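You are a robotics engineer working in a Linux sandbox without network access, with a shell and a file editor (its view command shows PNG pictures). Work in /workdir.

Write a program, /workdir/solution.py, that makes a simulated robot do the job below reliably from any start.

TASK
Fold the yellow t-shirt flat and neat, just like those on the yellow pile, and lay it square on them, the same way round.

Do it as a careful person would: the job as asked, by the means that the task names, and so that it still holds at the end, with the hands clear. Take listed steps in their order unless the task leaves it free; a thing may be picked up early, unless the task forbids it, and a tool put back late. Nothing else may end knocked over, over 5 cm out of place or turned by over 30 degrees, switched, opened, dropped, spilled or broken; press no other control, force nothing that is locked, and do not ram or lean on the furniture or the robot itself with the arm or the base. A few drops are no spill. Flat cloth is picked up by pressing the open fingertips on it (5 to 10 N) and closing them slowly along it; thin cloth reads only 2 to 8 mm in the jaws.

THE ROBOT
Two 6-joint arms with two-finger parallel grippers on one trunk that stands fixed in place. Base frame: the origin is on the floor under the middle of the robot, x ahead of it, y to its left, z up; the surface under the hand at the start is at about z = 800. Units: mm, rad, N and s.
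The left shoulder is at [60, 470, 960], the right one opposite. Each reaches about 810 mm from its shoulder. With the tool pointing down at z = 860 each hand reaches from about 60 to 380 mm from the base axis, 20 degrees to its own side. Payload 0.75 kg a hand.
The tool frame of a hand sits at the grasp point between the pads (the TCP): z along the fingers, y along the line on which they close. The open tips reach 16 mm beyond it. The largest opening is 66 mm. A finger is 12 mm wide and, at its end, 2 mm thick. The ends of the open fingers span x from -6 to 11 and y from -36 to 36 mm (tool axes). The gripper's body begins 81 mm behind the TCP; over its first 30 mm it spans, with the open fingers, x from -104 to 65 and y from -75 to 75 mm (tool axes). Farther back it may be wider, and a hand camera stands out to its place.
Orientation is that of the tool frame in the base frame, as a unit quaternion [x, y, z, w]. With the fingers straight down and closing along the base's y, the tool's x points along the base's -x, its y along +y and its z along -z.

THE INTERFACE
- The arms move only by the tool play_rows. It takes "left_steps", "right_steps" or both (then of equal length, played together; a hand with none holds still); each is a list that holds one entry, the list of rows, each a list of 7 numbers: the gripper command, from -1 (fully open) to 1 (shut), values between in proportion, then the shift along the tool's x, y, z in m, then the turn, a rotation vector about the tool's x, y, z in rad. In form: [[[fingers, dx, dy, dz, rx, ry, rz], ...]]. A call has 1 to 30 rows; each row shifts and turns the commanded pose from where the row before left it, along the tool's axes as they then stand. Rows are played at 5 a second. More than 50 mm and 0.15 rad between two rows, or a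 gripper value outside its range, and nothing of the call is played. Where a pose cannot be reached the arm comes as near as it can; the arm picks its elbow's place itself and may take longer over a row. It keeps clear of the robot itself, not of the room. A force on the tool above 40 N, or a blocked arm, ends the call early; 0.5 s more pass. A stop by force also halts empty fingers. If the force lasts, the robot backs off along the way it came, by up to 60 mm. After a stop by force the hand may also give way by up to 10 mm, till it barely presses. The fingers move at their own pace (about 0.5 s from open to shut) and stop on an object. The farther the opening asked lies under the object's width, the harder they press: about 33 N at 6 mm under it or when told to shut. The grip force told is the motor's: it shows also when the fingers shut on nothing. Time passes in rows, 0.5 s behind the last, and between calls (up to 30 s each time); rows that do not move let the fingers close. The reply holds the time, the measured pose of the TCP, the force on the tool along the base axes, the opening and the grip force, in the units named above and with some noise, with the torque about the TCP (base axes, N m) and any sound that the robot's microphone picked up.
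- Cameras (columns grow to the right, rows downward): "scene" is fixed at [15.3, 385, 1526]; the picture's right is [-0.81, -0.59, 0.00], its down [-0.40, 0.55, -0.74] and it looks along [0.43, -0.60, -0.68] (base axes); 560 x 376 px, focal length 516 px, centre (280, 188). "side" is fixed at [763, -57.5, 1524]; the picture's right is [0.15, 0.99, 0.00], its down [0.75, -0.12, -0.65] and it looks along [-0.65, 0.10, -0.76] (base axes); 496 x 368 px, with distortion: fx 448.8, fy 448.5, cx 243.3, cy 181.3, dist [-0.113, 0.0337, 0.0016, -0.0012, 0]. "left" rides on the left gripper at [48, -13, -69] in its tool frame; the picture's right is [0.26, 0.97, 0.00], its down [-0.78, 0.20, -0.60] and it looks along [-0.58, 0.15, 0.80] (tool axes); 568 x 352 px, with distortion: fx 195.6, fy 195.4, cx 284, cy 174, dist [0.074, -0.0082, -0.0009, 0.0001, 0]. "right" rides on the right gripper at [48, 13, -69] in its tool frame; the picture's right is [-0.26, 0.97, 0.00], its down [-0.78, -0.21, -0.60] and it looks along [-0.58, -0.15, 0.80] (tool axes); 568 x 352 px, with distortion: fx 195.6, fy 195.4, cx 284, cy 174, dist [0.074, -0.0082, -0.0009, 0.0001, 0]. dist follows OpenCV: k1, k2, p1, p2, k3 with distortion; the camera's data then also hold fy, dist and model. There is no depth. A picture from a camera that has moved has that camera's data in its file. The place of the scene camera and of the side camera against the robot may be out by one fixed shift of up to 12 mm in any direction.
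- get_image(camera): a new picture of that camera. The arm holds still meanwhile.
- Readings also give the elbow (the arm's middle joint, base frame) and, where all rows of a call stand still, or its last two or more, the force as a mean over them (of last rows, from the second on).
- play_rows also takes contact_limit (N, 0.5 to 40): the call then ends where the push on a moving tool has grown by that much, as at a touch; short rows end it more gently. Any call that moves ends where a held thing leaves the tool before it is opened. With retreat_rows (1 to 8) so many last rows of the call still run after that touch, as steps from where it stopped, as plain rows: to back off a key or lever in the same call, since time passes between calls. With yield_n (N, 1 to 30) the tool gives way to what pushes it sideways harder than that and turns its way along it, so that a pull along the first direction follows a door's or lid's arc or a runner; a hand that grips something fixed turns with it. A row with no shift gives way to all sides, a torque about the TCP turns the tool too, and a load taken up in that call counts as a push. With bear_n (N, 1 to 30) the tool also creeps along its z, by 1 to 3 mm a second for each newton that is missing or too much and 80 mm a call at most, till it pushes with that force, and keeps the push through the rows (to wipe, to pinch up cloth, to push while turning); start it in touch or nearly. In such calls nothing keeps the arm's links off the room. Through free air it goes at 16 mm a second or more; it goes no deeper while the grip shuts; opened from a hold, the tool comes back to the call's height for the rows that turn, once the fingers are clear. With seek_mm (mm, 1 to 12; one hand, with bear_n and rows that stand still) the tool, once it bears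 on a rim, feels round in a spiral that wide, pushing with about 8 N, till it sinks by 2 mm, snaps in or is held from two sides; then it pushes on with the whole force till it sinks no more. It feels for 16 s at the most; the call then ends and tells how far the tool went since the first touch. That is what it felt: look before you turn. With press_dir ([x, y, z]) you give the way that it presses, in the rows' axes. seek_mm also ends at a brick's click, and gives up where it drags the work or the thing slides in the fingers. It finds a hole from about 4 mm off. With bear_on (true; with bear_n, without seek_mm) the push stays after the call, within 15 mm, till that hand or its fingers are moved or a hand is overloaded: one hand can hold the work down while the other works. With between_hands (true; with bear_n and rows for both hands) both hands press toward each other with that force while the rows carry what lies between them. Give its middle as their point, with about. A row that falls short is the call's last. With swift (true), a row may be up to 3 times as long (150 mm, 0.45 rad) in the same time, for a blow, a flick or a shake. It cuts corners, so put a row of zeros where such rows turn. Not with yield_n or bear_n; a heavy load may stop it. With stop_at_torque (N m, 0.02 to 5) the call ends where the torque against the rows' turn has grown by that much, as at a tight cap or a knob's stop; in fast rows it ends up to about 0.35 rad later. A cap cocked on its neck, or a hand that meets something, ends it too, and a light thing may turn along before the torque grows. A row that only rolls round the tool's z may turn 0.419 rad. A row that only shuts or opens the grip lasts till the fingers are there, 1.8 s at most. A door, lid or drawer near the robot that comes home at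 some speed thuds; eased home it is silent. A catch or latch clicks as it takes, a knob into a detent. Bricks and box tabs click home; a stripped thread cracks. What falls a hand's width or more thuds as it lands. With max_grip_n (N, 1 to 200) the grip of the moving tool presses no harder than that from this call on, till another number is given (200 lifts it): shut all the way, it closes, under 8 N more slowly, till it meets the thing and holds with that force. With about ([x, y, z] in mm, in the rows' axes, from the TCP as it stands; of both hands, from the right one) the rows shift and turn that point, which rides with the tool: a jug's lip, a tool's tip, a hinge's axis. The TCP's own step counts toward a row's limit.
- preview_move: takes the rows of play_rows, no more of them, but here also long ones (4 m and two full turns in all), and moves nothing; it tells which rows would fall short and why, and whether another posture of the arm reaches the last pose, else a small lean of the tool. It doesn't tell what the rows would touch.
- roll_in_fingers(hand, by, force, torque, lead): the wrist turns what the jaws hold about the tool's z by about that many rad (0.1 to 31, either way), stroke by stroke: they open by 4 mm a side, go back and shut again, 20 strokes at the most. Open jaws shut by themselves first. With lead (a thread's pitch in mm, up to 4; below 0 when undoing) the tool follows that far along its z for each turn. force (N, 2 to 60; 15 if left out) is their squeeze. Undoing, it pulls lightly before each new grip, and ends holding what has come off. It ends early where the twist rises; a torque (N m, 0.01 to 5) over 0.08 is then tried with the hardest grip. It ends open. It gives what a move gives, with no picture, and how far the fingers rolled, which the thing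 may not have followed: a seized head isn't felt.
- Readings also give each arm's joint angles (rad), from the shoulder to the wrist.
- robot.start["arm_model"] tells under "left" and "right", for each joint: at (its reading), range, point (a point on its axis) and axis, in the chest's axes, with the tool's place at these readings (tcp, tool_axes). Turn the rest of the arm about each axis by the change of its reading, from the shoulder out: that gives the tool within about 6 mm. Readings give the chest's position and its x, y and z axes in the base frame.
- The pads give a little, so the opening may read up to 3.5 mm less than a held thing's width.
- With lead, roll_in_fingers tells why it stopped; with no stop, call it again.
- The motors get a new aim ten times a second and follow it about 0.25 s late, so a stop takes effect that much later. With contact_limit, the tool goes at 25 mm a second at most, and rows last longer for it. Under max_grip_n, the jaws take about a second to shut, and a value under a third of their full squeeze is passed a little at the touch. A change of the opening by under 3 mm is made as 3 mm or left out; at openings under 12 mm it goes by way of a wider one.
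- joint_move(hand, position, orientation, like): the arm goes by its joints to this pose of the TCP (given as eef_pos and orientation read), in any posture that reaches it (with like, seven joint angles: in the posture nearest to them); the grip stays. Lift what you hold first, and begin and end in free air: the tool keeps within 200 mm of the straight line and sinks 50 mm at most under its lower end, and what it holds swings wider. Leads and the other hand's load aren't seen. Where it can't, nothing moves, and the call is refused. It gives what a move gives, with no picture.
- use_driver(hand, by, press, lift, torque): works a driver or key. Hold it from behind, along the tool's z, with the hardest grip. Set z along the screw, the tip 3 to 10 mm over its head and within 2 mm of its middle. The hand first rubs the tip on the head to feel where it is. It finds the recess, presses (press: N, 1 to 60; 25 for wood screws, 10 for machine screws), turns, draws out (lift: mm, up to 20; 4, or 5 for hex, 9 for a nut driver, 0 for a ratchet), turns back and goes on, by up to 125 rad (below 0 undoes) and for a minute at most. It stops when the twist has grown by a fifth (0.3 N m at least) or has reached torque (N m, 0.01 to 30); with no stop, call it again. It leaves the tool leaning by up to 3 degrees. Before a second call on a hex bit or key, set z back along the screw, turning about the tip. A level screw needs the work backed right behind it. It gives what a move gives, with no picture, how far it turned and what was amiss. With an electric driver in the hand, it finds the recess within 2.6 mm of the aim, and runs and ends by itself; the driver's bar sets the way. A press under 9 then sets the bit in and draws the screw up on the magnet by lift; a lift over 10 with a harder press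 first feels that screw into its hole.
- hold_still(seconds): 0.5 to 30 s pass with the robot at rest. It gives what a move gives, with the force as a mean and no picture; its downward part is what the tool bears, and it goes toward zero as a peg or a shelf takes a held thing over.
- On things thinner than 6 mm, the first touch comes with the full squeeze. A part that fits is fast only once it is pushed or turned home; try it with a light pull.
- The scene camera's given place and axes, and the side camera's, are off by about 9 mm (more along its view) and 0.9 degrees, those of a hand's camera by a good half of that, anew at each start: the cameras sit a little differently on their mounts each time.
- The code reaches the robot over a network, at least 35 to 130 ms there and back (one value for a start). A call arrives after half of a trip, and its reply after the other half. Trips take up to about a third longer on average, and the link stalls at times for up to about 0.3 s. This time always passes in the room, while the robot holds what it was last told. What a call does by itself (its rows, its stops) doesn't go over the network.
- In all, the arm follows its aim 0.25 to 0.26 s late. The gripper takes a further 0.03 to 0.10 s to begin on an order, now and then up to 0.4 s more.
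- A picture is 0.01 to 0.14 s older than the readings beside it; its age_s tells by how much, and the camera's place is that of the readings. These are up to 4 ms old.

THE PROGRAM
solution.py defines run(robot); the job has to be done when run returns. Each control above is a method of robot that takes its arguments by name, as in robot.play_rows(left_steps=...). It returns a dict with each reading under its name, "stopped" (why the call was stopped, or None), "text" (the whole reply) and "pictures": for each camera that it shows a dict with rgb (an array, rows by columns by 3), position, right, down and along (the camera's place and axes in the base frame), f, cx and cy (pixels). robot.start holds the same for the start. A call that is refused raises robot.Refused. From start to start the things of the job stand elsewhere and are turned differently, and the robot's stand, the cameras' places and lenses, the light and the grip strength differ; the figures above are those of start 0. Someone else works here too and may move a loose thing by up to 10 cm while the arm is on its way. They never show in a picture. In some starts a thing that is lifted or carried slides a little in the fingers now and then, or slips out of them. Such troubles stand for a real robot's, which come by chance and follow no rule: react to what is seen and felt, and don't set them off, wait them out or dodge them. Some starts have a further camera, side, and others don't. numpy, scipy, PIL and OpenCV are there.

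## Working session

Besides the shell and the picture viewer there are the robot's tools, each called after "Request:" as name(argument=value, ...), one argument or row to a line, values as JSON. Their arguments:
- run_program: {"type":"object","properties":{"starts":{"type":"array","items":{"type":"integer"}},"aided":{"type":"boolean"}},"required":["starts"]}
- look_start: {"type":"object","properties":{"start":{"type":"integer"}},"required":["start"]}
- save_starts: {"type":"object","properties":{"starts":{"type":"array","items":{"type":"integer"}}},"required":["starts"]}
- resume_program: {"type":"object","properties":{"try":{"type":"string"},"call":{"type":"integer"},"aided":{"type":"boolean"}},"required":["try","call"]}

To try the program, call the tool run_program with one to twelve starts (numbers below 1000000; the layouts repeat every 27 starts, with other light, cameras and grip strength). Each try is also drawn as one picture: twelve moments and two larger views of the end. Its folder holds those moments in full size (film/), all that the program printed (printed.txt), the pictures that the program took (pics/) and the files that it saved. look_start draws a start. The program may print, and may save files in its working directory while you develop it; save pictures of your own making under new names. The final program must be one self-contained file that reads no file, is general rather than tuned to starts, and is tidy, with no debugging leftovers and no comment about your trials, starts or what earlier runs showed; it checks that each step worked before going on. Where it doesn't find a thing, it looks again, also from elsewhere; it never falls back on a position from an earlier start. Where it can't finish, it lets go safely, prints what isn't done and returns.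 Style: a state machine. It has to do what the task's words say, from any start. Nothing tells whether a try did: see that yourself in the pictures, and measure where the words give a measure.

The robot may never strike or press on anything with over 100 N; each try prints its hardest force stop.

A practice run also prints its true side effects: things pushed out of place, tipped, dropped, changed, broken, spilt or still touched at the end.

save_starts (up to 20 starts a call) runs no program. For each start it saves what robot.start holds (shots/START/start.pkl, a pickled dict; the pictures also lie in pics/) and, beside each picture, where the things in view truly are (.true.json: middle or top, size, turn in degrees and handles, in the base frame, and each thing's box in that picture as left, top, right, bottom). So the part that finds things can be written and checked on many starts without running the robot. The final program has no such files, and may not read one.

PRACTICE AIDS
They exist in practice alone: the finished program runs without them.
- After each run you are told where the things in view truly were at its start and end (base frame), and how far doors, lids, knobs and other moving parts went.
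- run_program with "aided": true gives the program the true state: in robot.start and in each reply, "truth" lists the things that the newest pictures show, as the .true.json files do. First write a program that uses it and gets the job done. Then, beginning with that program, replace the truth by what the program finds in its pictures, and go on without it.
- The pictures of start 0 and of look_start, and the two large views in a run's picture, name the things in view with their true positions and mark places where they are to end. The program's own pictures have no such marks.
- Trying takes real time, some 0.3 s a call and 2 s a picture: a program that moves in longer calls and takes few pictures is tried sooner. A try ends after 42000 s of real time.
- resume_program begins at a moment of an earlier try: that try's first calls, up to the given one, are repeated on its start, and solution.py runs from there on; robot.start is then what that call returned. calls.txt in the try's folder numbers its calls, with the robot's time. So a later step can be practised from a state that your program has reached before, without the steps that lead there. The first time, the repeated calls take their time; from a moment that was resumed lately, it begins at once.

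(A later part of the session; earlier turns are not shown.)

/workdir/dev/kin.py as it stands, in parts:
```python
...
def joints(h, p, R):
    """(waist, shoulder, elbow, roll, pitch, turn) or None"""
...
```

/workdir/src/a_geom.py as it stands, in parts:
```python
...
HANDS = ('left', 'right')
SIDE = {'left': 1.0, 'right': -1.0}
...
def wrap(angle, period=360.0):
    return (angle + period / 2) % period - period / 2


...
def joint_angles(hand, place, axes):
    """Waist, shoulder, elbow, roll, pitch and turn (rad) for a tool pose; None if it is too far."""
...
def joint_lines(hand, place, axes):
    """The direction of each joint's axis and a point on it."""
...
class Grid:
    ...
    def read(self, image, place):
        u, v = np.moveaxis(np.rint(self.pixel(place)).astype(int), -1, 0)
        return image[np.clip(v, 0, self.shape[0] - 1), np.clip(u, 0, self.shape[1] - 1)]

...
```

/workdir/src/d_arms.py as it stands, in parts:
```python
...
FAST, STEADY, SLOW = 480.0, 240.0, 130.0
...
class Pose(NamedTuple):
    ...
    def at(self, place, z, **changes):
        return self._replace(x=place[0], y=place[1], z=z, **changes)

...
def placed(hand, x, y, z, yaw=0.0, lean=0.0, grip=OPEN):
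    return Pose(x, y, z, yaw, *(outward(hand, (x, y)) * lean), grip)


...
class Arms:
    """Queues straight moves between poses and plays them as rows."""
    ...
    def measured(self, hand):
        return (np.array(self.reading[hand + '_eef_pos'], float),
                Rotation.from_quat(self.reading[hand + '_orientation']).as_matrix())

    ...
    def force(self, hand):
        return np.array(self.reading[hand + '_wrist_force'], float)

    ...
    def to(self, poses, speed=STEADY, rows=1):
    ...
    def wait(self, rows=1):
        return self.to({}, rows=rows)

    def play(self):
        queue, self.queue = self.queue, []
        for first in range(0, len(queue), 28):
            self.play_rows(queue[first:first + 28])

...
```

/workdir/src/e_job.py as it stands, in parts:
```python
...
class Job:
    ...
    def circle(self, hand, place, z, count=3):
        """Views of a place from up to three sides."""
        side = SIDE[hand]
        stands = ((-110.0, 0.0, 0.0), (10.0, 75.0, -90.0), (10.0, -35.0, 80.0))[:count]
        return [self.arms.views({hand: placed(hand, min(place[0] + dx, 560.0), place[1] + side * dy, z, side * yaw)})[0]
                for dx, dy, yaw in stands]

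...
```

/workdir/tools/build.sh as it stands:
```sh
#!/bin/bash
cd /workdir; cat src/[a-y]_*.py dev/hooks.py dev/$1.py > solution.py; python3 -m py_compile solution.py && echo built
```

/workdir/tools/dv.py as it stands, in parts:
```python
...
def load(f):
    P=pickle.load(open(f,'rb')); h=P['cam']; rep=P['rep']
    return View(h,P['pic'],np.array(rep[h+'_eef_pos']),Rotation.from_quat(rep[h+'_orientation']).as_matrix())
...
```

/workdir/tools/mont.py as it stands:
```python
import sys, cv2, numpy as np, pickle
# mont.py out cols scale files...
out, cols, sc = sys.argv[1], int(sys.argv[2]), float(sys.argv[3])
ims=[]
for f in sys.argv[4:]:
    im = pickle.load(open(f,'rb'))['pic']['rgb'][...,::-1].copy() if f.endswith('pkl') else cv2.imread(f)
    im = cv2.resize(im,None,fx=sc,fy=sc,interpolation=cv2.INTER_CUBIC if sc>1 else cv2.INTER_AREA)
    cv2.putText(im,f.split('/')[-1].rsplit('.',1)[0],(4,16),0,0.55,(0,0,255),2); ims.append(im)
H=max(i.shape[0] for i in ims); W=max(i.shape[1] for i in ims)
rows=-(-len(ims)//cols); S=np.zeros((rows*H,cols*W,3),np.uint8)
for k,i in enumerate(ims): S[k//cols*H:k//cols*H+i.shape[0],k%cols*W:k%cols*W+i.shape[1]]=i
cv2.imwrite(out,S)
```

```bash
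cd /workdir; export OMP_NUM_THREADS=1
cat tools/st.py; for s in 8 9 13 16 18 19; do echo "--- $s"; awk '/== lay_flat/{p=1} /== fold_near/{print; getline; print; p=0} p' runs/010_start$s/log.txt | grep -v "1165\|1115\|rows=" | cut -c1-150 | tail -19; done
```

```text
"""st.py RUN state[,state] [res]: ortho photo of the last survey views made in these states"""
exec(open('/workdir/tools/dv.py').read())
def last_views(d,state,n=None):
    F=sorted(glob.glob(f'{d}/v*_{state}_*.pkl')); out=[]
    for f in F[::-1]:
        if out and abs(pickle.load(open(f,'rb'))['rep']['time_s']-pickle.load(open(out[-1],'rb'))['rep']['time_s'])>5: break
        out.append(f)
    return out[::-1]
def marks(im,G,f):
    for t in pickle.load(open(f,'rb'))['rep'].get('truth',[]):
        if t['name']=='yellow t-shirt':
            for p,n in zip(t['own_corners']+[t['neck']],['Hb','Ha','A','B','N']): dot(im,G,p,n)
if __name__=='__main__':
    res=float(sys.argv[3]) if len(sys.argv)>3 else 2.; G=Grid(220,820,-400,380,res); ims=[]; lab=[]
    for state in sys.argv[2].split(','):
        for d in runs(sys.argv[1]):
            F=last_views(d,state)
            if not F: continue
            C=calib(d); V=[C.correct(load(f)) for f in F]; im=photo(V,G); ticks(im,G)
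            for p in Sight(V,G).patches()[:1]: draw(im,G,p.outline)
            marks(im,G,F[-1]); ims.append(im); lab.append(d.split('/')[-1].replace('start','')+' '+state)
    sheet(ims,int(1600/G.shape[1]),'/workdir/view/a.png',lab)
--- 8
== lay_flat call 47 t 58.1
   truth [[377, 170, 803], [308, -176, 807], [614, -302, 814], [616, 176, 803]] neck [543.0, -65.0, 806.0] open 0.68
      l [322, -172, 849, -32, 36, -22] err=[0.7 5.3 2.7] F=[-1.3  6.7  0.4] open=49.8
      r [617, -308, 845, 1, 0, 0] err=[-0.5  0.7  6.9] F=[0.8 1.  1.6] open=50.0  
      l [326, -160, 793, -32, 36, -22] err=[ 2.  -6.1 12.7] F=[ 1.2 -8.9  9.8] open=3.9
      r [613, -300, 789, 1, 0, 0] err=[ 4.6  2.3 15. ] F=[-6.5 -3.1  9.6] open=3.6  
      l [382, 138, 1320, -110, 41, -22] err=[-0.6  3.8  2.2] F=[-1.8  3.  -6.2] open=3.7
      r [465, -209, 1320, -77, 45, 16] err=[  2.3   6.6 -14.5] F=[-0.4 -0.1 -2.5] open=3.6  
      l [628, 215, 822, -110, 30, 0] err=[ -0.2  -0.2 -10.3] F=[ 5.3 -1.8  2.7] open=3.9
      r [546, -132, 824, -77, 30, 0] err=[ -2.6  -2.2 -13.8] F=[ 6.2  4.5 -0.1] open=3.6  
      l [565, 215, 904, -110, 30, 0] err=[  1.4   3.1 -22.2] F=[ 1.5 -0.7 -1.3] open=25.8
      r [483, -132, 906, -77, 30, 0] err=[ -2.3  -1.7 -21.3] F=[ 0.5  1.  -0.9] open=25.5  
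== assess call 56 t 75.3
   truth [[393, 231, 802], [584, 229, 813], [499, -123, 831], [294, -142, 803]] neck [541.0, -92.0, 801.0] open 0.54
TROUBLE no side lies free
--- 9
      r [481, -132, 906, 101, 30, 0] err=[ -0.8  -2.  -17.6] F=[-0.8  0.5 -1. ] open=26.0  
== assess call 57 t 76.7
   truth [[578, 245, 806], [419, 241, 812], [287, -93, 808], [526, -136, 812]] neck [532.0, -205.0, 802.0] open 0.69
== lay_flat call 63 t 81.2
   truth [[578, 245, 806], [419, 241, 812], [287, -93, 808], [526, -136, 812]] neck [532.0, -205.0, 802.0] open 0.69
      l [415, 220, 845, -100, 0, 0] err=[-3.6 -3.1 11.8] F=[ 0.2 -1.3  0.9] open=49.9
      r [283, -87, 845, 90, 0, 0] err=[ 1.5 -1.5  5.8] F=[ 0.7 -0.7  0.6] open=49.7  
      l [421, 220, 789, -100, 0, 0] err=[ 0.4 -5.7 14.2] F=[-6.2  3.8 14.4] open=3.1
      r [290, -91, 789, 90, 0, 0] err=[ 3.8  4.3 13.1] F=[-3.7 -5.8 14.2] open=3.1  
      l [380, 138, 1320, -90, 41, -22] err=[3.7 7.7 4.7] F=[-2.4  2.7 -6.3] open=2.6
      r [463, -209, 1320, 99, 45, 16] err=[-9.4  4.1  2.1] F=[-1.2 -0.6 -1.9] open=2.9  
      l [626, 215, 822, -90, 30, 0] err=[ -2.7   1.2 -15.7] F=[ 5.4 -3.9  1.6] open=2.9
      r [544, -132, 824, 99, 30, 0] err=[ -1.8  -2.1 -16.3] F=[3.6 3.1 0.3] open=3.4  
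      l [563, 215, 904, -90, 30, 0] err=[ -0.9   5.  -21. ] F=[-0.2 -0.2 -1.1] open=26.0
      r [481, -132, 906, 99, 30, 0] err=[ -2.2  -0.2 -21.2] F=[ 0.5  0.5 -2.7] open=26.5  
== assess call 72 t 96.7
   truth [[372, 257, 802], [568, 234, 817], [502, -136, 814], [267, -120, 801]] neck [491.0, -221.0, 813.0] open 0.71
== fold_near call 78 t 101.3
   truth [[372, 257, 802], [568, 234, 817], [502, -136, 814], [267, -120, 801]] neck [491.0, -221.0, 813.0] open 0.71
--- 13
== lay_flat call 47 t 57.8
   truth [[309, 162, 804], [365, -184, 810], [635, -212, 813], [614, 296, 823]] neck [551.0, 33.0, 806.0] open 0.71
      l [363, -169, 849, -41, 29, -26] err=[-0.9 -1.2 10.6] F=[-0.3 -1.4  1.4] open=49.7
      r [653, -209, 847, 3, 18, 1] err=[0.9 1.3 2. ] F=[1.8 1.8 1.5] open=50.0  
      l [368, -158, 793, -41, 29, -26] err=[ 1.4 -5.8 14.9] F=[ 1.6 -6.9  9. ] open=3.6
      r [649, -201, 791, 3, 18, 1] err=[ 6.6  0.6 14.4] F=[-6.7 -4.3  7.8] open=3.6  
      l [380, 138, 1320, -140, 41, -22] err=[-2.1  6.5  6.2] F=[-2.   2.7 -4.5] open=2.9
      r [463, -209, 1320, -96, 45, 16] err=[-3.   4.4 -4.1] F=[-2.8 -1.2 -4.6] open=3.2  
      l [626, 215, 822, -140, 30, 0] err=[ -2.5  -0.3 -14.7] F=[ 5.9 -2.1  1.5] open=2.9
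      r [544, -132, 824, -96, 30, 0] err=[  3.4  -3.2 -15.9] F=[5.2 3.5 1.4] open=3.6  
      l [563, 215, 904, -140, 30, 0] err=[ -0.3   3.7 -20.2] F=[-0.2  0.  -1.9] open=25.9
      r [481, -132, 906, -96, 30, 0] err=[  0.4  -3.8 -21.9] F=[ 0.1 -0.1 -2.3] open=25.6  
== assess call 56 t 74.9
   truth [[420, 258, 802], [585, 224, 806], [515, -116, 839], [293, -102, 804]] neck [516.0, -212.0, 802.0] open 0.66
== fold_near call 62 t 79.8
   truth [[420, 258, 802], [585, 224, 806], [515, -116, 838], [293, -102, 804]] neck [516.0, -212.0, 802.0] open 0.66
--- 16
== lay_flat call 47 t 59.4
   truth [[313, 170, 802], [369, -176, 810], [624, -190, 804], [605, 294, 804]] neck [553.0, 36.0, 806.0] open 0.67
      l [372, -163, 849, -41, 29, -26] err=[ 1.6 -0.3  4.7] F=[0.  1.6 0.7] open=50.0
      r [637, -192, 847, 7, 15, 2] err=[-1.4  1.3 -0.9] F=[-6.2 -4.3 -0.5] open=50.0  
      l [377, -152, 793, -41, 29, -26] err=[ 2.9 -7.  14.2] F=[ 2.6 -6.4 10.1] open=3.8
      r [632, -184, 791, 7, 15, 2] err=[ 4.3  0.5 12.7] F=[-0.5 -0.9  7.6] open=3.8  
      l [384, 138, 1320, -140, 41, -21] err=[-2.1  3.   2. ] F=[-1.3  2.  -2.5] open=3.5
      r [467, -209, 1320, -92, 47, 17] err=[  4.6   4.1 -11.4] F=[-1.4 -0.3 -3.5] open=3.5  
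      l [630, 215, 822, -140, 30, 0] err=[ -1.3   0.8 -12.4] F=[ 5.9 -3.1  0.6] open=3.5
      r [548, -132, 824, -92, 30, 0] err=[ -1.4  -3.4 -14.9] F=[ 4.5  3.9 -1. ] open=3.5  
      l [567, 215, 904, -140, 30, 0] err=[ -3.1   2.2 -19.9] F=[ 1.8 -0.6 -1.9] open=25.5
      r [485, -132, 906, -92, 30, 0] err=[ -1.1  -4.2 -18.6] F=[-0.5  0.  -2.1] open=26.6  
== assess call 56 t 76.8
   truth [[407, 250, 803], [590, 216, 808], [511, -122, 819], [285, -106, 806]] neck [531.0, -219.0, 802.0] open 0.68
== fold_near call 59 t 79.4
   truth [[407, 250, 803], [590, 216, 808], [511, -122, 819], [285, -106, 806]] neck [531.0, -219.0, 802.0] open 0.68
--- 18
== lay_flat call 43 t 57.2
   truth [[349, 156, 802], [387, -185, 812], [681, -228, 806], [677, 262, 809]] neck [598.0, 14.0, 806.0] open 0.72
      l [392, -169, 849, -54, 25, -34] err=[0.5 0.  2.9] F=[-1.1  2.4  0.7] open=49.5
      r [711, -225, 848, 25, 27, 13] err=[-3.1  0.6  3.6] F=[0.7 0.6 0.8] open=50.0  
      l [398, -160, 793, -54, 25, -34] err=[-0.6 -6.7 14.8] F=[ 0.7 -3.5 10.5] open=2.5
      r [702, -217, 792, 25, 27, 13] err=[ 7.3  1.  13.3] F=[ 3.5  0.1 12.8] open=4.2  
      l [440, 138, 1350, -150, 52, -28] err=[  6.   -7.4 -16.5] F=[-0.8  0.1 -2.1] open=2.5
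      r [523, -209, 1320, -71, 53, 19] err=[  2.8   0.6 -10.5] F=[ 2.   1.8 -0.3] open=4.0  
      l [686, 215, 822, -150, 30, 0] err=[ -1.5  -2.5 -15.1] F=[ 7.5 -3.8  1.1] open=2.5
      r [604, -132, 824, -71, 30, 0] err=[  1.9  -3.  -16.5] F=[6.  5.  1.6] open=4.5  
      l [686, 215, 822, -150, 30, 0] err=[ -1.8  -2.7 -14.9] F=[ 6.7 -2.6  1.4] open=2.5
      r [604, -132, 824, -71, 30, 0] err=[  1.1  -3.2 -16.5] F=[6.1 3.9 1.4] open=4.5  
      l [623, 215, 904, -150, 30, 0] err=[ -1.1  -2.3 -19.7] F=[ 2.9 -2.2  0.1] open=26.5
      r [541, -132, 906, -71, 30, 0] err=[ -0.3  -4.9 -24.8] F=[ 0.6  0.4 -1. ] open=26.5  
== assess call 53 t 75.8
   truth [[482, 265, 805], [636, 229, 806], [552, -103, 828], [365, -78, 807]] neck [584.0, -207.0, 802.0] open 0.62
== fold_near call 56 t 78.7
   truth [[482, 265, 805], [636, 229, 806], [552, -103, 828], [365, -78, 807]] neck [584.0, -207.0, 802.0] open 0.62
--- 19
   truth [[642, 226, 804], [461, 220, 807], [330, -122, 808], [568, -140, 809]] neck [566.0, -222.0, 802.0] open 0.7
== lay_flat call 64 t 78.3
   truth [[642, 226, 804], [461, 220, 807], [330, -122, 808], [568, -140, 809]] neck [566.0, -222.0, 802.0] open 0.7
      l [447, 202, 845, -98, 0, 0] err=[ 1.2 -4.6  8.7] F=[ 0.7 -0.1  0.2] open=49.9
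      r [322, -112, 845, 94, 0, 0] err=[2.4 1.5 6.3] F=[1.2 1.4 0.8] open=49.6  
      l [453, 203, 789, -98, 0, 0] err=[ 1.8 -5.3 13.3] F=[-5.1  3.3 11.8] open=3.2
      r [330, -115, 789, 94, 0, 0] err=[ 1.5  5.4 14.3] F=[-4.3 -3.6 15. ] open=3.2  
      l [428, 138, 1350, -90, 51, -28] err=[ 1.4 -1.  -8. ] F=[-1.8  0.8 -4. ] open=3.2
      r [511, -209, 1320, 102, 51, 18] err=[ 2.7  2.  -8.9] F=[-2.2 -0.8 -3. ] open=2.9  
      l [674, 215, 822, -90, 30, 0] err=[ -2.5   0.4 -16.8] F=[ 7.6 -3.1  0.7] open=3.2
      r [592, -132, 824, 102, 30, 0] err=[ -0.7  -2.4 -14.2] F=[5.5 2.5 1.2] open=3.2  
      l [674, 215, 822, -90, 30, 0] err=[ -2.7   0.3 -16.7] F=[ 5.9 -3.1  0.1] open=3.2
      r [592, -132, 824, 102, 30, 0] err=[ -1.1  -2.5 -14.1] F=[5.2 3.4 1.7] open=3.2  
      l [611, 215, 904, -90, 30, 0] err=[ -0.7  -1.5 -22.6] F=[ 0.3 -0.7 -2.2] open=26.2
      r [529, -132, 906, 102, 30, 0] err=[ -1.9  -1.1 -16.8] F=[ 1.6  1.4 -0.3] open=26.2  
== assess call 74 t 94.5
   truth [[502, 163, 802], [615, 231, 818], [548, -145, 815], [314, -127, 803]] neck [548.0, -222.0, 802.0] open 0.67
== fold_near call 80 t 98.8
   truth [[502, 163, 802], [615, 231, 818], [548, -145, 815], [314, -127, 803]] neck [548.0, -222.0, 802.0] open 0.67
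```

```bash
cd /workdir; export OMP_NUM_THREADS=1; python3 tools/seq.py 010 9,13,16,18 assess 1.25 "(240,760,-330,330)"
```

```text
(no output)
```

View /workdir/view/a.png

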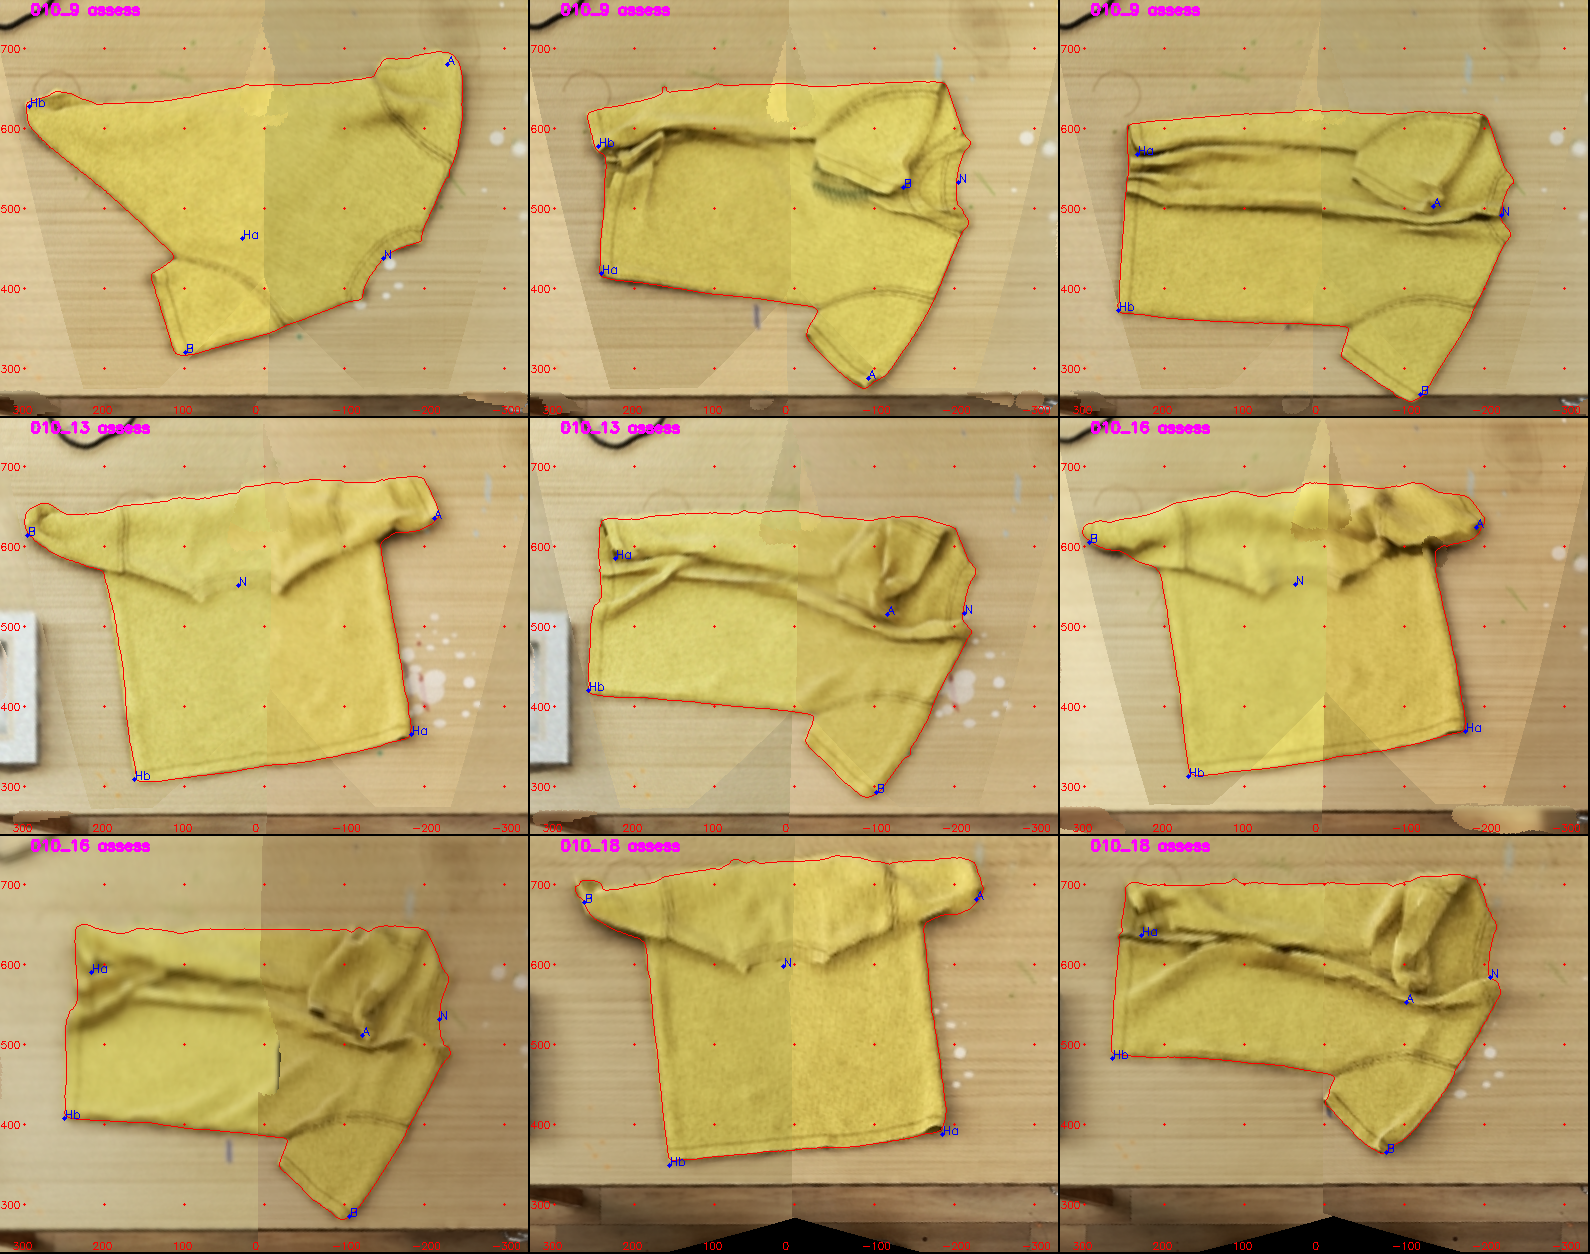

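```bash
cd /workdir
cat > dev/r4.py <<'E'
def run(robot):
    arms = Arms(robot); rng = np.random.default_rng(int(os.getcwd().split('start')[-1])); data = []
    for k in range(60):
        poses = {}
        for h in HANDS:
            g = arms.goal[h]
            if k % 3 == 0: p = placed(h, rng.uniform(300, 680), SIDE[h] * rng.uniform(140, 330), rng.uniform(1010, 1200), rng.uniform(-100, 100), rng.uniform(0, 30))
            else:
                s = rng.normal(size=3) * [35, 35, 25] * rng.choice([0.3, 1])
                p = g.at((np.clip(g.x + s[0], 290, 700), SIDE[h] * np.clip(SIDE[h] * g.y + s[1], 135, 340)), np.clip(g.z + s[2], 1005, 1200))
            poses[h] = p
        q0 = dict(arms.goal)
        arms.to(poses, FAST if k % 6 == 0 else STEADY)
        if k % 2: arms.wait(1)
        path = {h: [joint_angles(h, *r[h].frame) for r in [q0] + arms.queue] for h in HANDS}
        try: arms.play()
        except Trouble as e: print(k, e); continue
        data.append(dict(path=path, aim=dict(arms.aim), meas={h: arms.measured(h) for h in HANDS}, q={h: arms.reading[h + '_joint angles'] for h in HANDS}, F={h: arms.force(h) for h in HANDS}))
    pickle.dump(data, open('joints.pk', 'wb'))
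E
tools/build.sh r4
```

```text
built
```

Request:
run_program(
  starts=[0,1,2,5],
  aided=true,
)

```text
start 0: the program ran to its end; ended at 93 s after 60 calls; force stops 0; side effects: none; picture: runs/012_start0/film.png
truly, at the start (base frame, mm): yellow t-shirt middle [436.0, -144.0, 832.0], its own corners (two of the hem, then the upper outer ends) [[414.0, -87.0, 801.0], [462.0, -137.0, 801.0], [427.0, -250.0, 804.0], [400.0, -172.0, 801.0]], the middle of its top edge [403.0, -159.0, 859.0], 18% lying open; unstapled canvas middle [420.0, 500.0, 810.0], turned 90.0 degrees
truly, at the end (base frame, mm): yellow t-shirt middle [436.0, -144.0, 832.0], its own corners (two of the hem, then the upper outer ends) [[414.0, -87.0, 801.0], [462.0, -137.0, 801.0], [427.0, -250.0, 804.0], [400.0, -172.0, 801.0]], the middle of its top edge [403.0, -159.0, 859.0], 18% lying open; staple gun lever middle [625.0, 527.0, 937.0], turned to -0.0 degrees (shut 0.0, open 22.0); folded yellow t-shirt middle [475.0, -578.0, 840.0], turned -75.0 degrees; folded yellow t-shirt middle [477.0, -580.0, 819.0], turned -78.0 degrees; shirt board middle [476.0, -585.0, 804.0], turned -76.0 degrees; unstapled canvas middle [420.0, 500.0, 810.0], turned 90.0 degrees; staple gun middle [640.0, 530.0, 852.0], turned -170.0 degrees
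truly, parts that move: staple gun lever turns from 0 (shut) to 22 (open) degrees: -0 at the start, -0 to -0 on the way, -0 at the end; hair dryer switch turns from -12 (shut) to 12 (open) degrees: -12 at the start, -12 to -12 on the way, -12 at the end

start 1: the program ran to its end; ended at 94 s after 60 calls; force stops 0; side effects: none; picture: runs/012_start1/film.png
truly, at the start (base frame, mm): yellow t-shirt middle [471.0, 54.0, 832.0], its own corners (two of the hem, then the upper outer ends) [[442.0, 107.0, 801.0], [496.0, 64.0, 801.0], [479.0, -53.0, 804.0], [440.0, 21.0, 801.0]], the middle of its top edge [441.0, 34.0, 859.0], 18% lying open
truly, at the end (base frame, mm): yellow t-shirt middle [471.0, 54.0, 832.0], its own corners (two of the hem, then the upper outer ends) [[442.0, 107.0, 801.0], [496.0, 64.0, 801.0], [479.0, -53.0, 804.0], [440.0, 21.0, 801.0]], the middle of its top edge [441.0, 34.0, 859.0], 18% lying open; folded yellow t-shirt middle [480.0, -475.0, 840.0], turned -83.0 degrees; hair dryer switch middle [868.0, 362.0, 851.0], turned to -12.0 degrees (shut -12.0, open 12.0); watercolour middle [870.0, 130.0, 800.0], turned 92.0 degrees; folded yellow t-shirt middle [482.0, -478.0, 819.0], turned -85.0 degrees; shirt board middle [480.0, -482.0, 804.0], turned -84.0 degrees; staple gun lever middle [625.0, 627.0, 937.0], turned to -0.0 degrees (shut 0.0, open 22.0); hair dryer middle [883.0, 318.0, 836.0], turned -90.0 degrees
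truly, parts that move: staple gun lever turns from 0 (shut) to 22 (open) degrees: -0 at the start, -0 to -0 on the way, -0 at the end; hair dryer switch turns from -12 (shut) to 12 (open) degrees: -12 at the start, -12 to -12 on the way, -12 at the end

start 2: the program ran to its end; ended at 94 s after 60 calls; force stops 0; side effects: none; picture: runs/012_start2/film.png
truly, at the start (base frame, mm): yellow t-shirt middle [487.0, -161.0, 832.0], its own corners (two of the hem, then the upper outer ends) [[478.0, -101.0, 801.0], [514.0, -160.0, 801.0], [456.0, -263.0, 804.0], [446.0, -181.0, 801.0]], the middle of its top edge [452.0, -169.0, 859.0], 18% lying open
truly, at the end (base frame, mm): yellow t-shirt middle [487.0, -161.0, 832.0], its own corners (two of the hem, then the upper outer ends) [[478.0, -101.0, 801.0], [514.0, -160.0, 801.0], [456.0, -263.0, 804.0], [446.0, -181.0, 801.0]], the middle of its top edge [452.0, -169.0, 859.0], 18% lying open; staple gun lever middle [625.0, 527.0, 937.0], turned to -0.0 degrees (shut 0.0, open 22.0); hair dryer switch middle [868.0, 262.0, 851.0], turned to -12.0 degrees (shut -12.0, open 12.0)
truly, parts that move: staple gun lever turns from 0 (shut) to 22 (open) degrees: -0 at the start, -0 to -0 on the way, -0 at the end; hair dryer switch turns from -12 (shut) to 12 (open) degrees: -12 at the start, -12 to -12 on the way, -12 at the end

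start 5: the program ran to its end; ended at 89 s after 60 calls; force stops 0; side effects: none; picture: runs/012_start5/film.png
truly, at the start (base frame, mm): yellow t-shirt middle [454.0, -85.0, 832.0], its own corners (two of the hem, then the upper outer ends) [[442.0, -25.0, 801.0], [481.0, -82.0, 801.0], [429.0, -188.0, 804.0], [414.0, -107.0, 801.0]], the middle of its top edge [419.0, -94.0, 859.0], 18% lying open
truly, at the end (base frame, mm): yellow t-shirt middle [454.0, -85.0, 832.0], its own corners (two of the hem, then the upper outer ends) [[442.0, -25.0, 801.0], [481.0, -82.0, 801.0], [429.0, -188.0, 804.0], [414.0, -107.0, 801.0]], the middle of its top edge [419.0, -94.0, 859.0], 18% lying open; staple gun lever middle [625.0, 527.0, 937.0], turned to -0.0 degrees (shut 0.0, open 22.0); folded yellow t-shirt middle [527.0, -561.0, 840.0], turned -79.0 degrees; folded yellow t-shirt middle [529.0, -563.0, 819.0], turned -81.0 degrees; shirt board middle [527.0, -568.0, 804.0], turned -80.0 degrees; hair dryer switch middle [868.0, 262.0, 851.0], turned to -12.0 degrees (shut -12.0, open 12.0); staple gun middle [640.0, 530.0, 852.0], turned -170.0 degrees; hair dryer middle [883.0, 218.0, 836.0], turned -90.0 degrees
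truly, parts that move: staple gun lever turns from 0 (shut) to 22 (open) degrees: -0 at the start, -0 to -0 on the way, -0 at the end; hair dryer switch turns from -12 (shut) to 12 (open) degrees: -12 at the start, -12 to -12 on the way, -12 at the end
```

```bash
cd /workdir; export OMP_NUM_THREADS=1; cat > tools/joints.py <<'E'
import pickle,numpy as np,cv2
exec(open('/workdir/src/a_geom.py').read())
np.set_printoptions(precision=2,suppress=True,linewidth=200)
img=np.full((4*300,6*320,3),255,np.uint8)
for r,s in enumerate((0,1,2,5)):
    D=pickle.load(open(f'/workdir/runs/012_start{s}/joints.pk','rb'))
    for h in HANDS:
        E=[];M=[];Q=[];X=[]
        for d in D:
            qa=joint_angles(h,*d['aim'][h]); qm=joint_angles(h,*d['meas'][h]); p=np.array(d['path'][h])
            if qm is None: continue
            E.append(np.degrees(wrap(qm-qa,2*np.pi))); M.append(np.degrees(p[-1]-p[0])); Q.append(qa); X.append(d['meas'][h][0]-d['aim'][h][0])
        E,M,Q,X=map(np.array,(E,M,Q,X))
        up=[np.median(E[M[:,j]>3,j]) for j in range(6)]; dn=[np.median(E[M[:,j]<-3,j]) for j in range(6)]
        print(s,h,'delta',(np.array(dn)-up)/2,'bias',(np.array(dn)+up)/2,'xyz rms',X.std(0),X.mean(0))
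        for j in range(6):
            cv2.line(img,(j*320,r*300+150),(j*320+320,r*300+150),(200,200,200)); cv2.line(img,(j*320+160,r*300),(j*320+160,r*300+300),(200,200,200))
            for e,m in zip(E[:,j],M[:,j]): cv2.circle(img,(int(j*320+160+np.tanh(m/15)*150),int(r*300+150-e*60)),3,(0,0,255) if h=='left' else (255,0,0),-1)
cv2.imwrite('/workdir/view/a.png',img)
E
python3 tools/joints.py
```

```text
0 left delta [ 0.11  0.85  0.3  -0.01  0.35  0.35] bias [ 0.13  0.67 -0.21 -0.5   0.44 -0.1 ] xyz rms [3.12 1.94 6.9 ] [ 0.79 -0.38 -3.74]
0 right delta [ 0.12  0.87  0.29 -0.06  0.29  0.1 ] bias [-0.46  0.6  -0.04  0.82  0.03 -0.35] xyz rms [3.21 2.11 8.51] [ 2.65  0.25 -7.12]
1 left delta [0.15 1.02 0.09  nan 0.51 0.25] bias [0.06 0.65 0.03  nan 0.06 0.07] xyz rms [3.09 1.9  9.39] [ 1.46 -0.86 -5.89]
1 right delta [0.11 0.99 0.37 0.33 0.28 0.2 ] bias [-0.42  0.15  0.46  0.93 -0.11  0.1 ] xyz rms [2.59 2.05 7.43] [-0.13 -0.53 -4.84]
2 left delta [0.01 0.91 0.36 0.22 0.41 0.18] bias [ 0.33  0.57 -0.37 -0.7   0.29  0.13] xyz rms [2.98 1.83 6.61] [ 1.15 -0.29 -3.44]
2 right delta [0.23 0.91 0.72 0.22 0.49 0.26] bias [-0.4   0.26  0.27  0.66 -0.06 -0.46] xyz rms [3.76 2.25 5.99] [ 0.79 -0.43 -3.88]
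5 left delta [0.2  1.09 0.46 0.21 0.22 0.34] bias [ 0.3   0.26  0.19 -0.43  0.23 -0.05] xyz rms [3.22 2.33 8.15] [ 0.55  0.48 -3.19]
5 right delta [ 0.19  0.86  0.2  -0.01  0.18  0.18] bias [-0.38  0.77 -0.26  0.79  0.37 -0.12] xyz rms [3.48 2.02 8.65] [ 1.82 -0.19 -8.61]
numpy/_core/fromnumeric.py:3860: RuntimeWarning: Mean of empty slice.
  return _methods._mean(a, axis=axis, dtype=dtype,
numpy/_core/_methods.py:144: RuntimeWarning: invalid value encountered in scalar divide
  ret = ret.dtype.type(ret / rcount)
```

View /workdir/view/a.png

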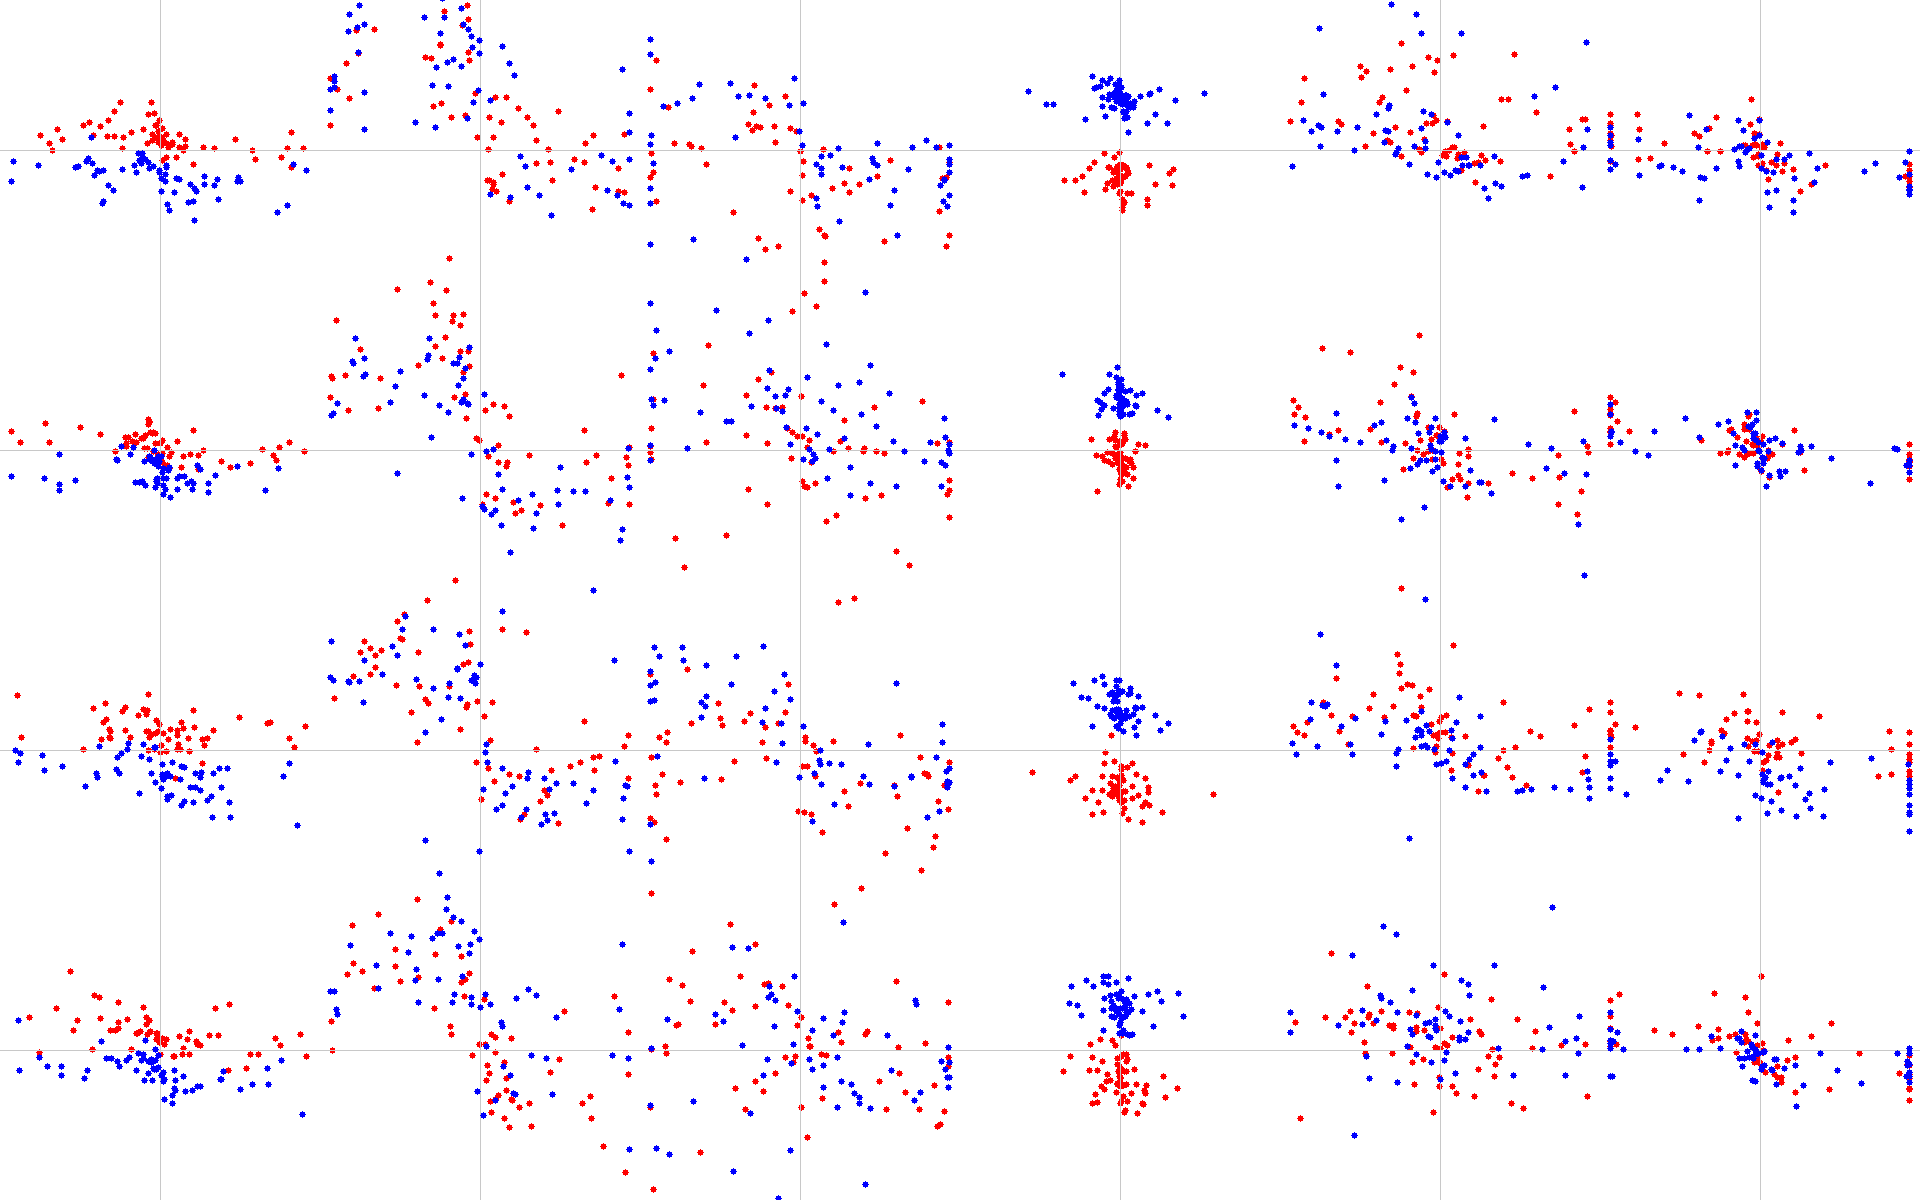

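```bash
cd /workdir; export OMP_NUM_THREADS=1; cat > tools/joints2.py <<'E'
import pickle,numpy as np,cv2
exec(open('/workdir/src/a_geom.py').read())
np.set_printoptions(precision=2,suppress=True,linewidth=200)
def feats(width):
  A=[];Y=[];G=[]
  for r,s in enumerate((0,1,2,5)):
    D=pickle.load(open(f'/workdir/runs/012_start{s}/joints.pk','rb'))
    for h in HANDS:
        S=np.zeros(6)
        for k,d in enumerate(D):
            p=np.degrees(np.array(d['path'][h]))
            for dq in np.diff(p,axis=0): S=np.clip(S+dq/width,-1,1)
            P,R=d['aim'][h]; ax,pt=joint_lines(h,P,R); tip=P+16*R[:,2]
            J=np.cross(ax,tip-pt)*np.pi/180
            e=d['meas'][h][0]+16*d['meas'][h][1][:,2]-tip
            o=np.linalg.norm(pt[3][:2]-pt[0][:2])/600
            v=np.abs(p[-1-(k%2)]-p[-2-(k%2)]) if len(p)>2 else np.zeros(6)
            cols=[-J[j]*S[j] for j in (0,1,2,4)]+[J[1],J[2],J[4]]+[-J[1]*S[1]*(o-.8),J[1]*(o-.8),-J[1]*S[1]*(k%2-.5), -J[1]*S[1]*np.tanh(v[1]/5),J[0]*SIDE[h]]
            A.append(np.array(cols).T);Y.append(e);G.append((r,h=='left'))
  return np.array(A),np.array(Y),np.array(G)
for width in (0.1,0.3,1,2):
  A,Y,G=feats(width); print('width',width,'raw',np.sqrt((Y**2).mean(0)))
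  for use in ([1,4],[0,1,2,3,4,5,6],[0,1,2,3,4,5,6,7,8],list(range(12))):
    c=np.linalg.lstsq(A[:,:,use].reshape(-1,len(use)),Y.ravel(),rcond=None)[0]; r=Y-A[:,:,use]@c
    print('  ',c,np.sqrt((r**2).mean(0)),np.abs(r[:,2]).max().round(1))
A,Y,G=feats(.3); use=[0,1,2,3,4,5,6]
for g in np.unique(G,axis=0):
    m=(G==g).all(1); c=np.linalg.lstsq(A[m][:,:,use].reshape(-1,len(use)),Y[m].ravel(),rcond=None)[0]; r=Y[m]-A[m][:,:,use]@c; print(g,c,np.sqrt((r**2).mean(0)))
E
python3 tools/joints2.py
```

```text
width 0.1 raw [3.32 2.06 9.61]
   [0.73 0.65] [2.2  1.93 4.82] 21.0
   [ 0.12  0.89  0.29  0.2   1.27 -1.16  1.45] [2.09 1.54 4.23] 19.8
   [ 0.12  0.99  0.33  0.19  0.93 -0.31  0.55  0.95  1.5 ] [1.82 1.46 4.08] 22.4
   [ 0.12  0.86  0.37  0.19  0.9  -0.2   0.43  0.88  1.7   0.03  0.39  0.05] [1.74 1.41 3.95] 22.6
width 0.3 raw [3.32 2.06 9.61]
   [0.76 0.65] [2.15 1.91 4.55] 22.9
   [ 0.12  0.93  0.32  0.2   1.26 -1.14  1.43] [2.07 1.52 3.84] 20.3
   [ 0.12  1.05  0.36  0.19  0.9  -0.23  0.47  0.97  1.62] [1.77 1.41 3.66] 22.9
   [ 0.12  0.94  0.39  0.2   0.88 -0.15  0.38  0.92  1.76  0.02  0.3   0.05] [1.7  1.37 3.58] 23.0
width 1 raw [3.32 2.06 9.61]
   [0.81 0.65] [2.12 1.91 4.22] 24.0
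   [ 0.11  1.    0.32  0.18  1.34 -1.31  1.61] [2.17 1.61 3.25] 21.4
   [ 0.11  1.12  0.37  0.18  0.9  -0.19  0.42  0.93  2.  ] [1.74 1.46 3.02] 22.7
   [ 0.11  1.08  0.39  0.18  0.88 -0.15  0.38  0.91  2.06  0.01  0.13  0.05] [1.69 1.42 3.01] 22.1
width 2 raw [3.32 2.06 9.61]
   [0.8  0.65] [2.23 1.97 4.74] 24.0
   [ 0.09  0.95  0.2   0.12  1.5  -1.6   1.9 ] [2.43 1.75 3.84] 21.3
   [ 0.09  1.13  0.28  0.13  0.99 -0.29  0.51  1.15  2.33] [1.95 1.58 3.55] 22.9
   [ 0.1   1.08  0.29  0.13  0.98 -0.25  0.48  1.12  2.37 -0.    0.13  0.05] [1.9  1.53 3.54] 22.2
[0 0] [ 0.12  0.93  0.25  0.24  1.52 -1.37  1.57] [1.99 1.77 4.21]
[0 1] [ 0.12  0.83  0.29  0.11  1.16 -1.03  1.19] [1.79 0.99 3.27]
[1 0] [ 0.09  0.94  0.41  0.31  0.66 -0.27  0.72] [1.49 1.42 3.89]
[1 1] [ 0.14  1.08  0.32  0.26  1.29 -1.14  1.24] [1.36 1.32 3.54]
[2 0] [ 0.17  0.92  0.37  0.28  1.27 -1.09  1.5 ] [2.06 1.56 2.57]
[2 1] [ 0.07  0.86  0.32  0.07  0.72 -0.53  0.64] [1.77 1.34 3.11]
[3 0] [ 0.11  0.85  0.25  0.1   1.73 -1.71  2.13] [2.84 1.63 3.97]
[3 1] [ 0.12  0.95  0.29  0.16  1.35 -1.46  1.8 ] [2.13 1.77 3.68]
```

```bash
cd /workdir; export OMP_NUM_THREADS=1; python3 tools/mont.py view/a.png 3 1.3 shots/0/pics/000_scene.png shots/0/pics/000_side.png runs/010_start9/k0{38,7,8}*_{spread,fold_near}_side.png runs/010_start16/k0*_fold_half_scene.png 2>&1 | tail -1; ls runs/010_start9/k* | head -30;  python3 tools/mont.py view/a.png 3 1.2 shots/0/pics/000_scene.png shots/0/pics/000_side.png runs/011_start0/film/0[3589]* runs/011_start0/film/1*
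```

```text
runs/010_start9/k028_hang_out_side.png
runs/010_start9/k030_take_tail_side.png
runs/010_start9/k036_take_tail_side.png
runs/010_start9/k038_spread_side.png
runs/010_start9/k052_lay_flat_side.png
runs/010_start9/k053_lay_flat_left.png
runs/010_start9/k055_lay_flat_side.png
runs/010_start9/k056_lay_flat_left.png
runs/010_start9/k067_lay_flat_side.png
runs/010_start9/k068_lay_flat_left.png
runs/010_start9/k070_lay_flat_side.png
runs/010_start9/k071_lay_flat_left.png
runs/010_start9/k082_fold_near_side.png
runs/010_start9/k083_fold_near_left.png
runs/010_start9/k085_fold_near_side.png
runs/010_start9/k086_fold_near_left.png
runs/010_start9/k097_fold_half_side.png
runs/010_start9/k098_fold_half_scene.png
runs/010_start9/k099_fold_half_right.png
runs/010_start9/k116_carry_side.png
runs/010_start9/k117_carry_scene.png
runs/010_start9/k118_carry_right.png
runs/010_start9/k120_carry_side.png
runs/010_start9/k121_carry_scene.png
runs/010_start9/k122_carry_right.png
runs/010_start9/k124_carry_side.png
runs/010_start9/k125_carry_scene.png
runs/010_start9/k126_carry_right.png
```

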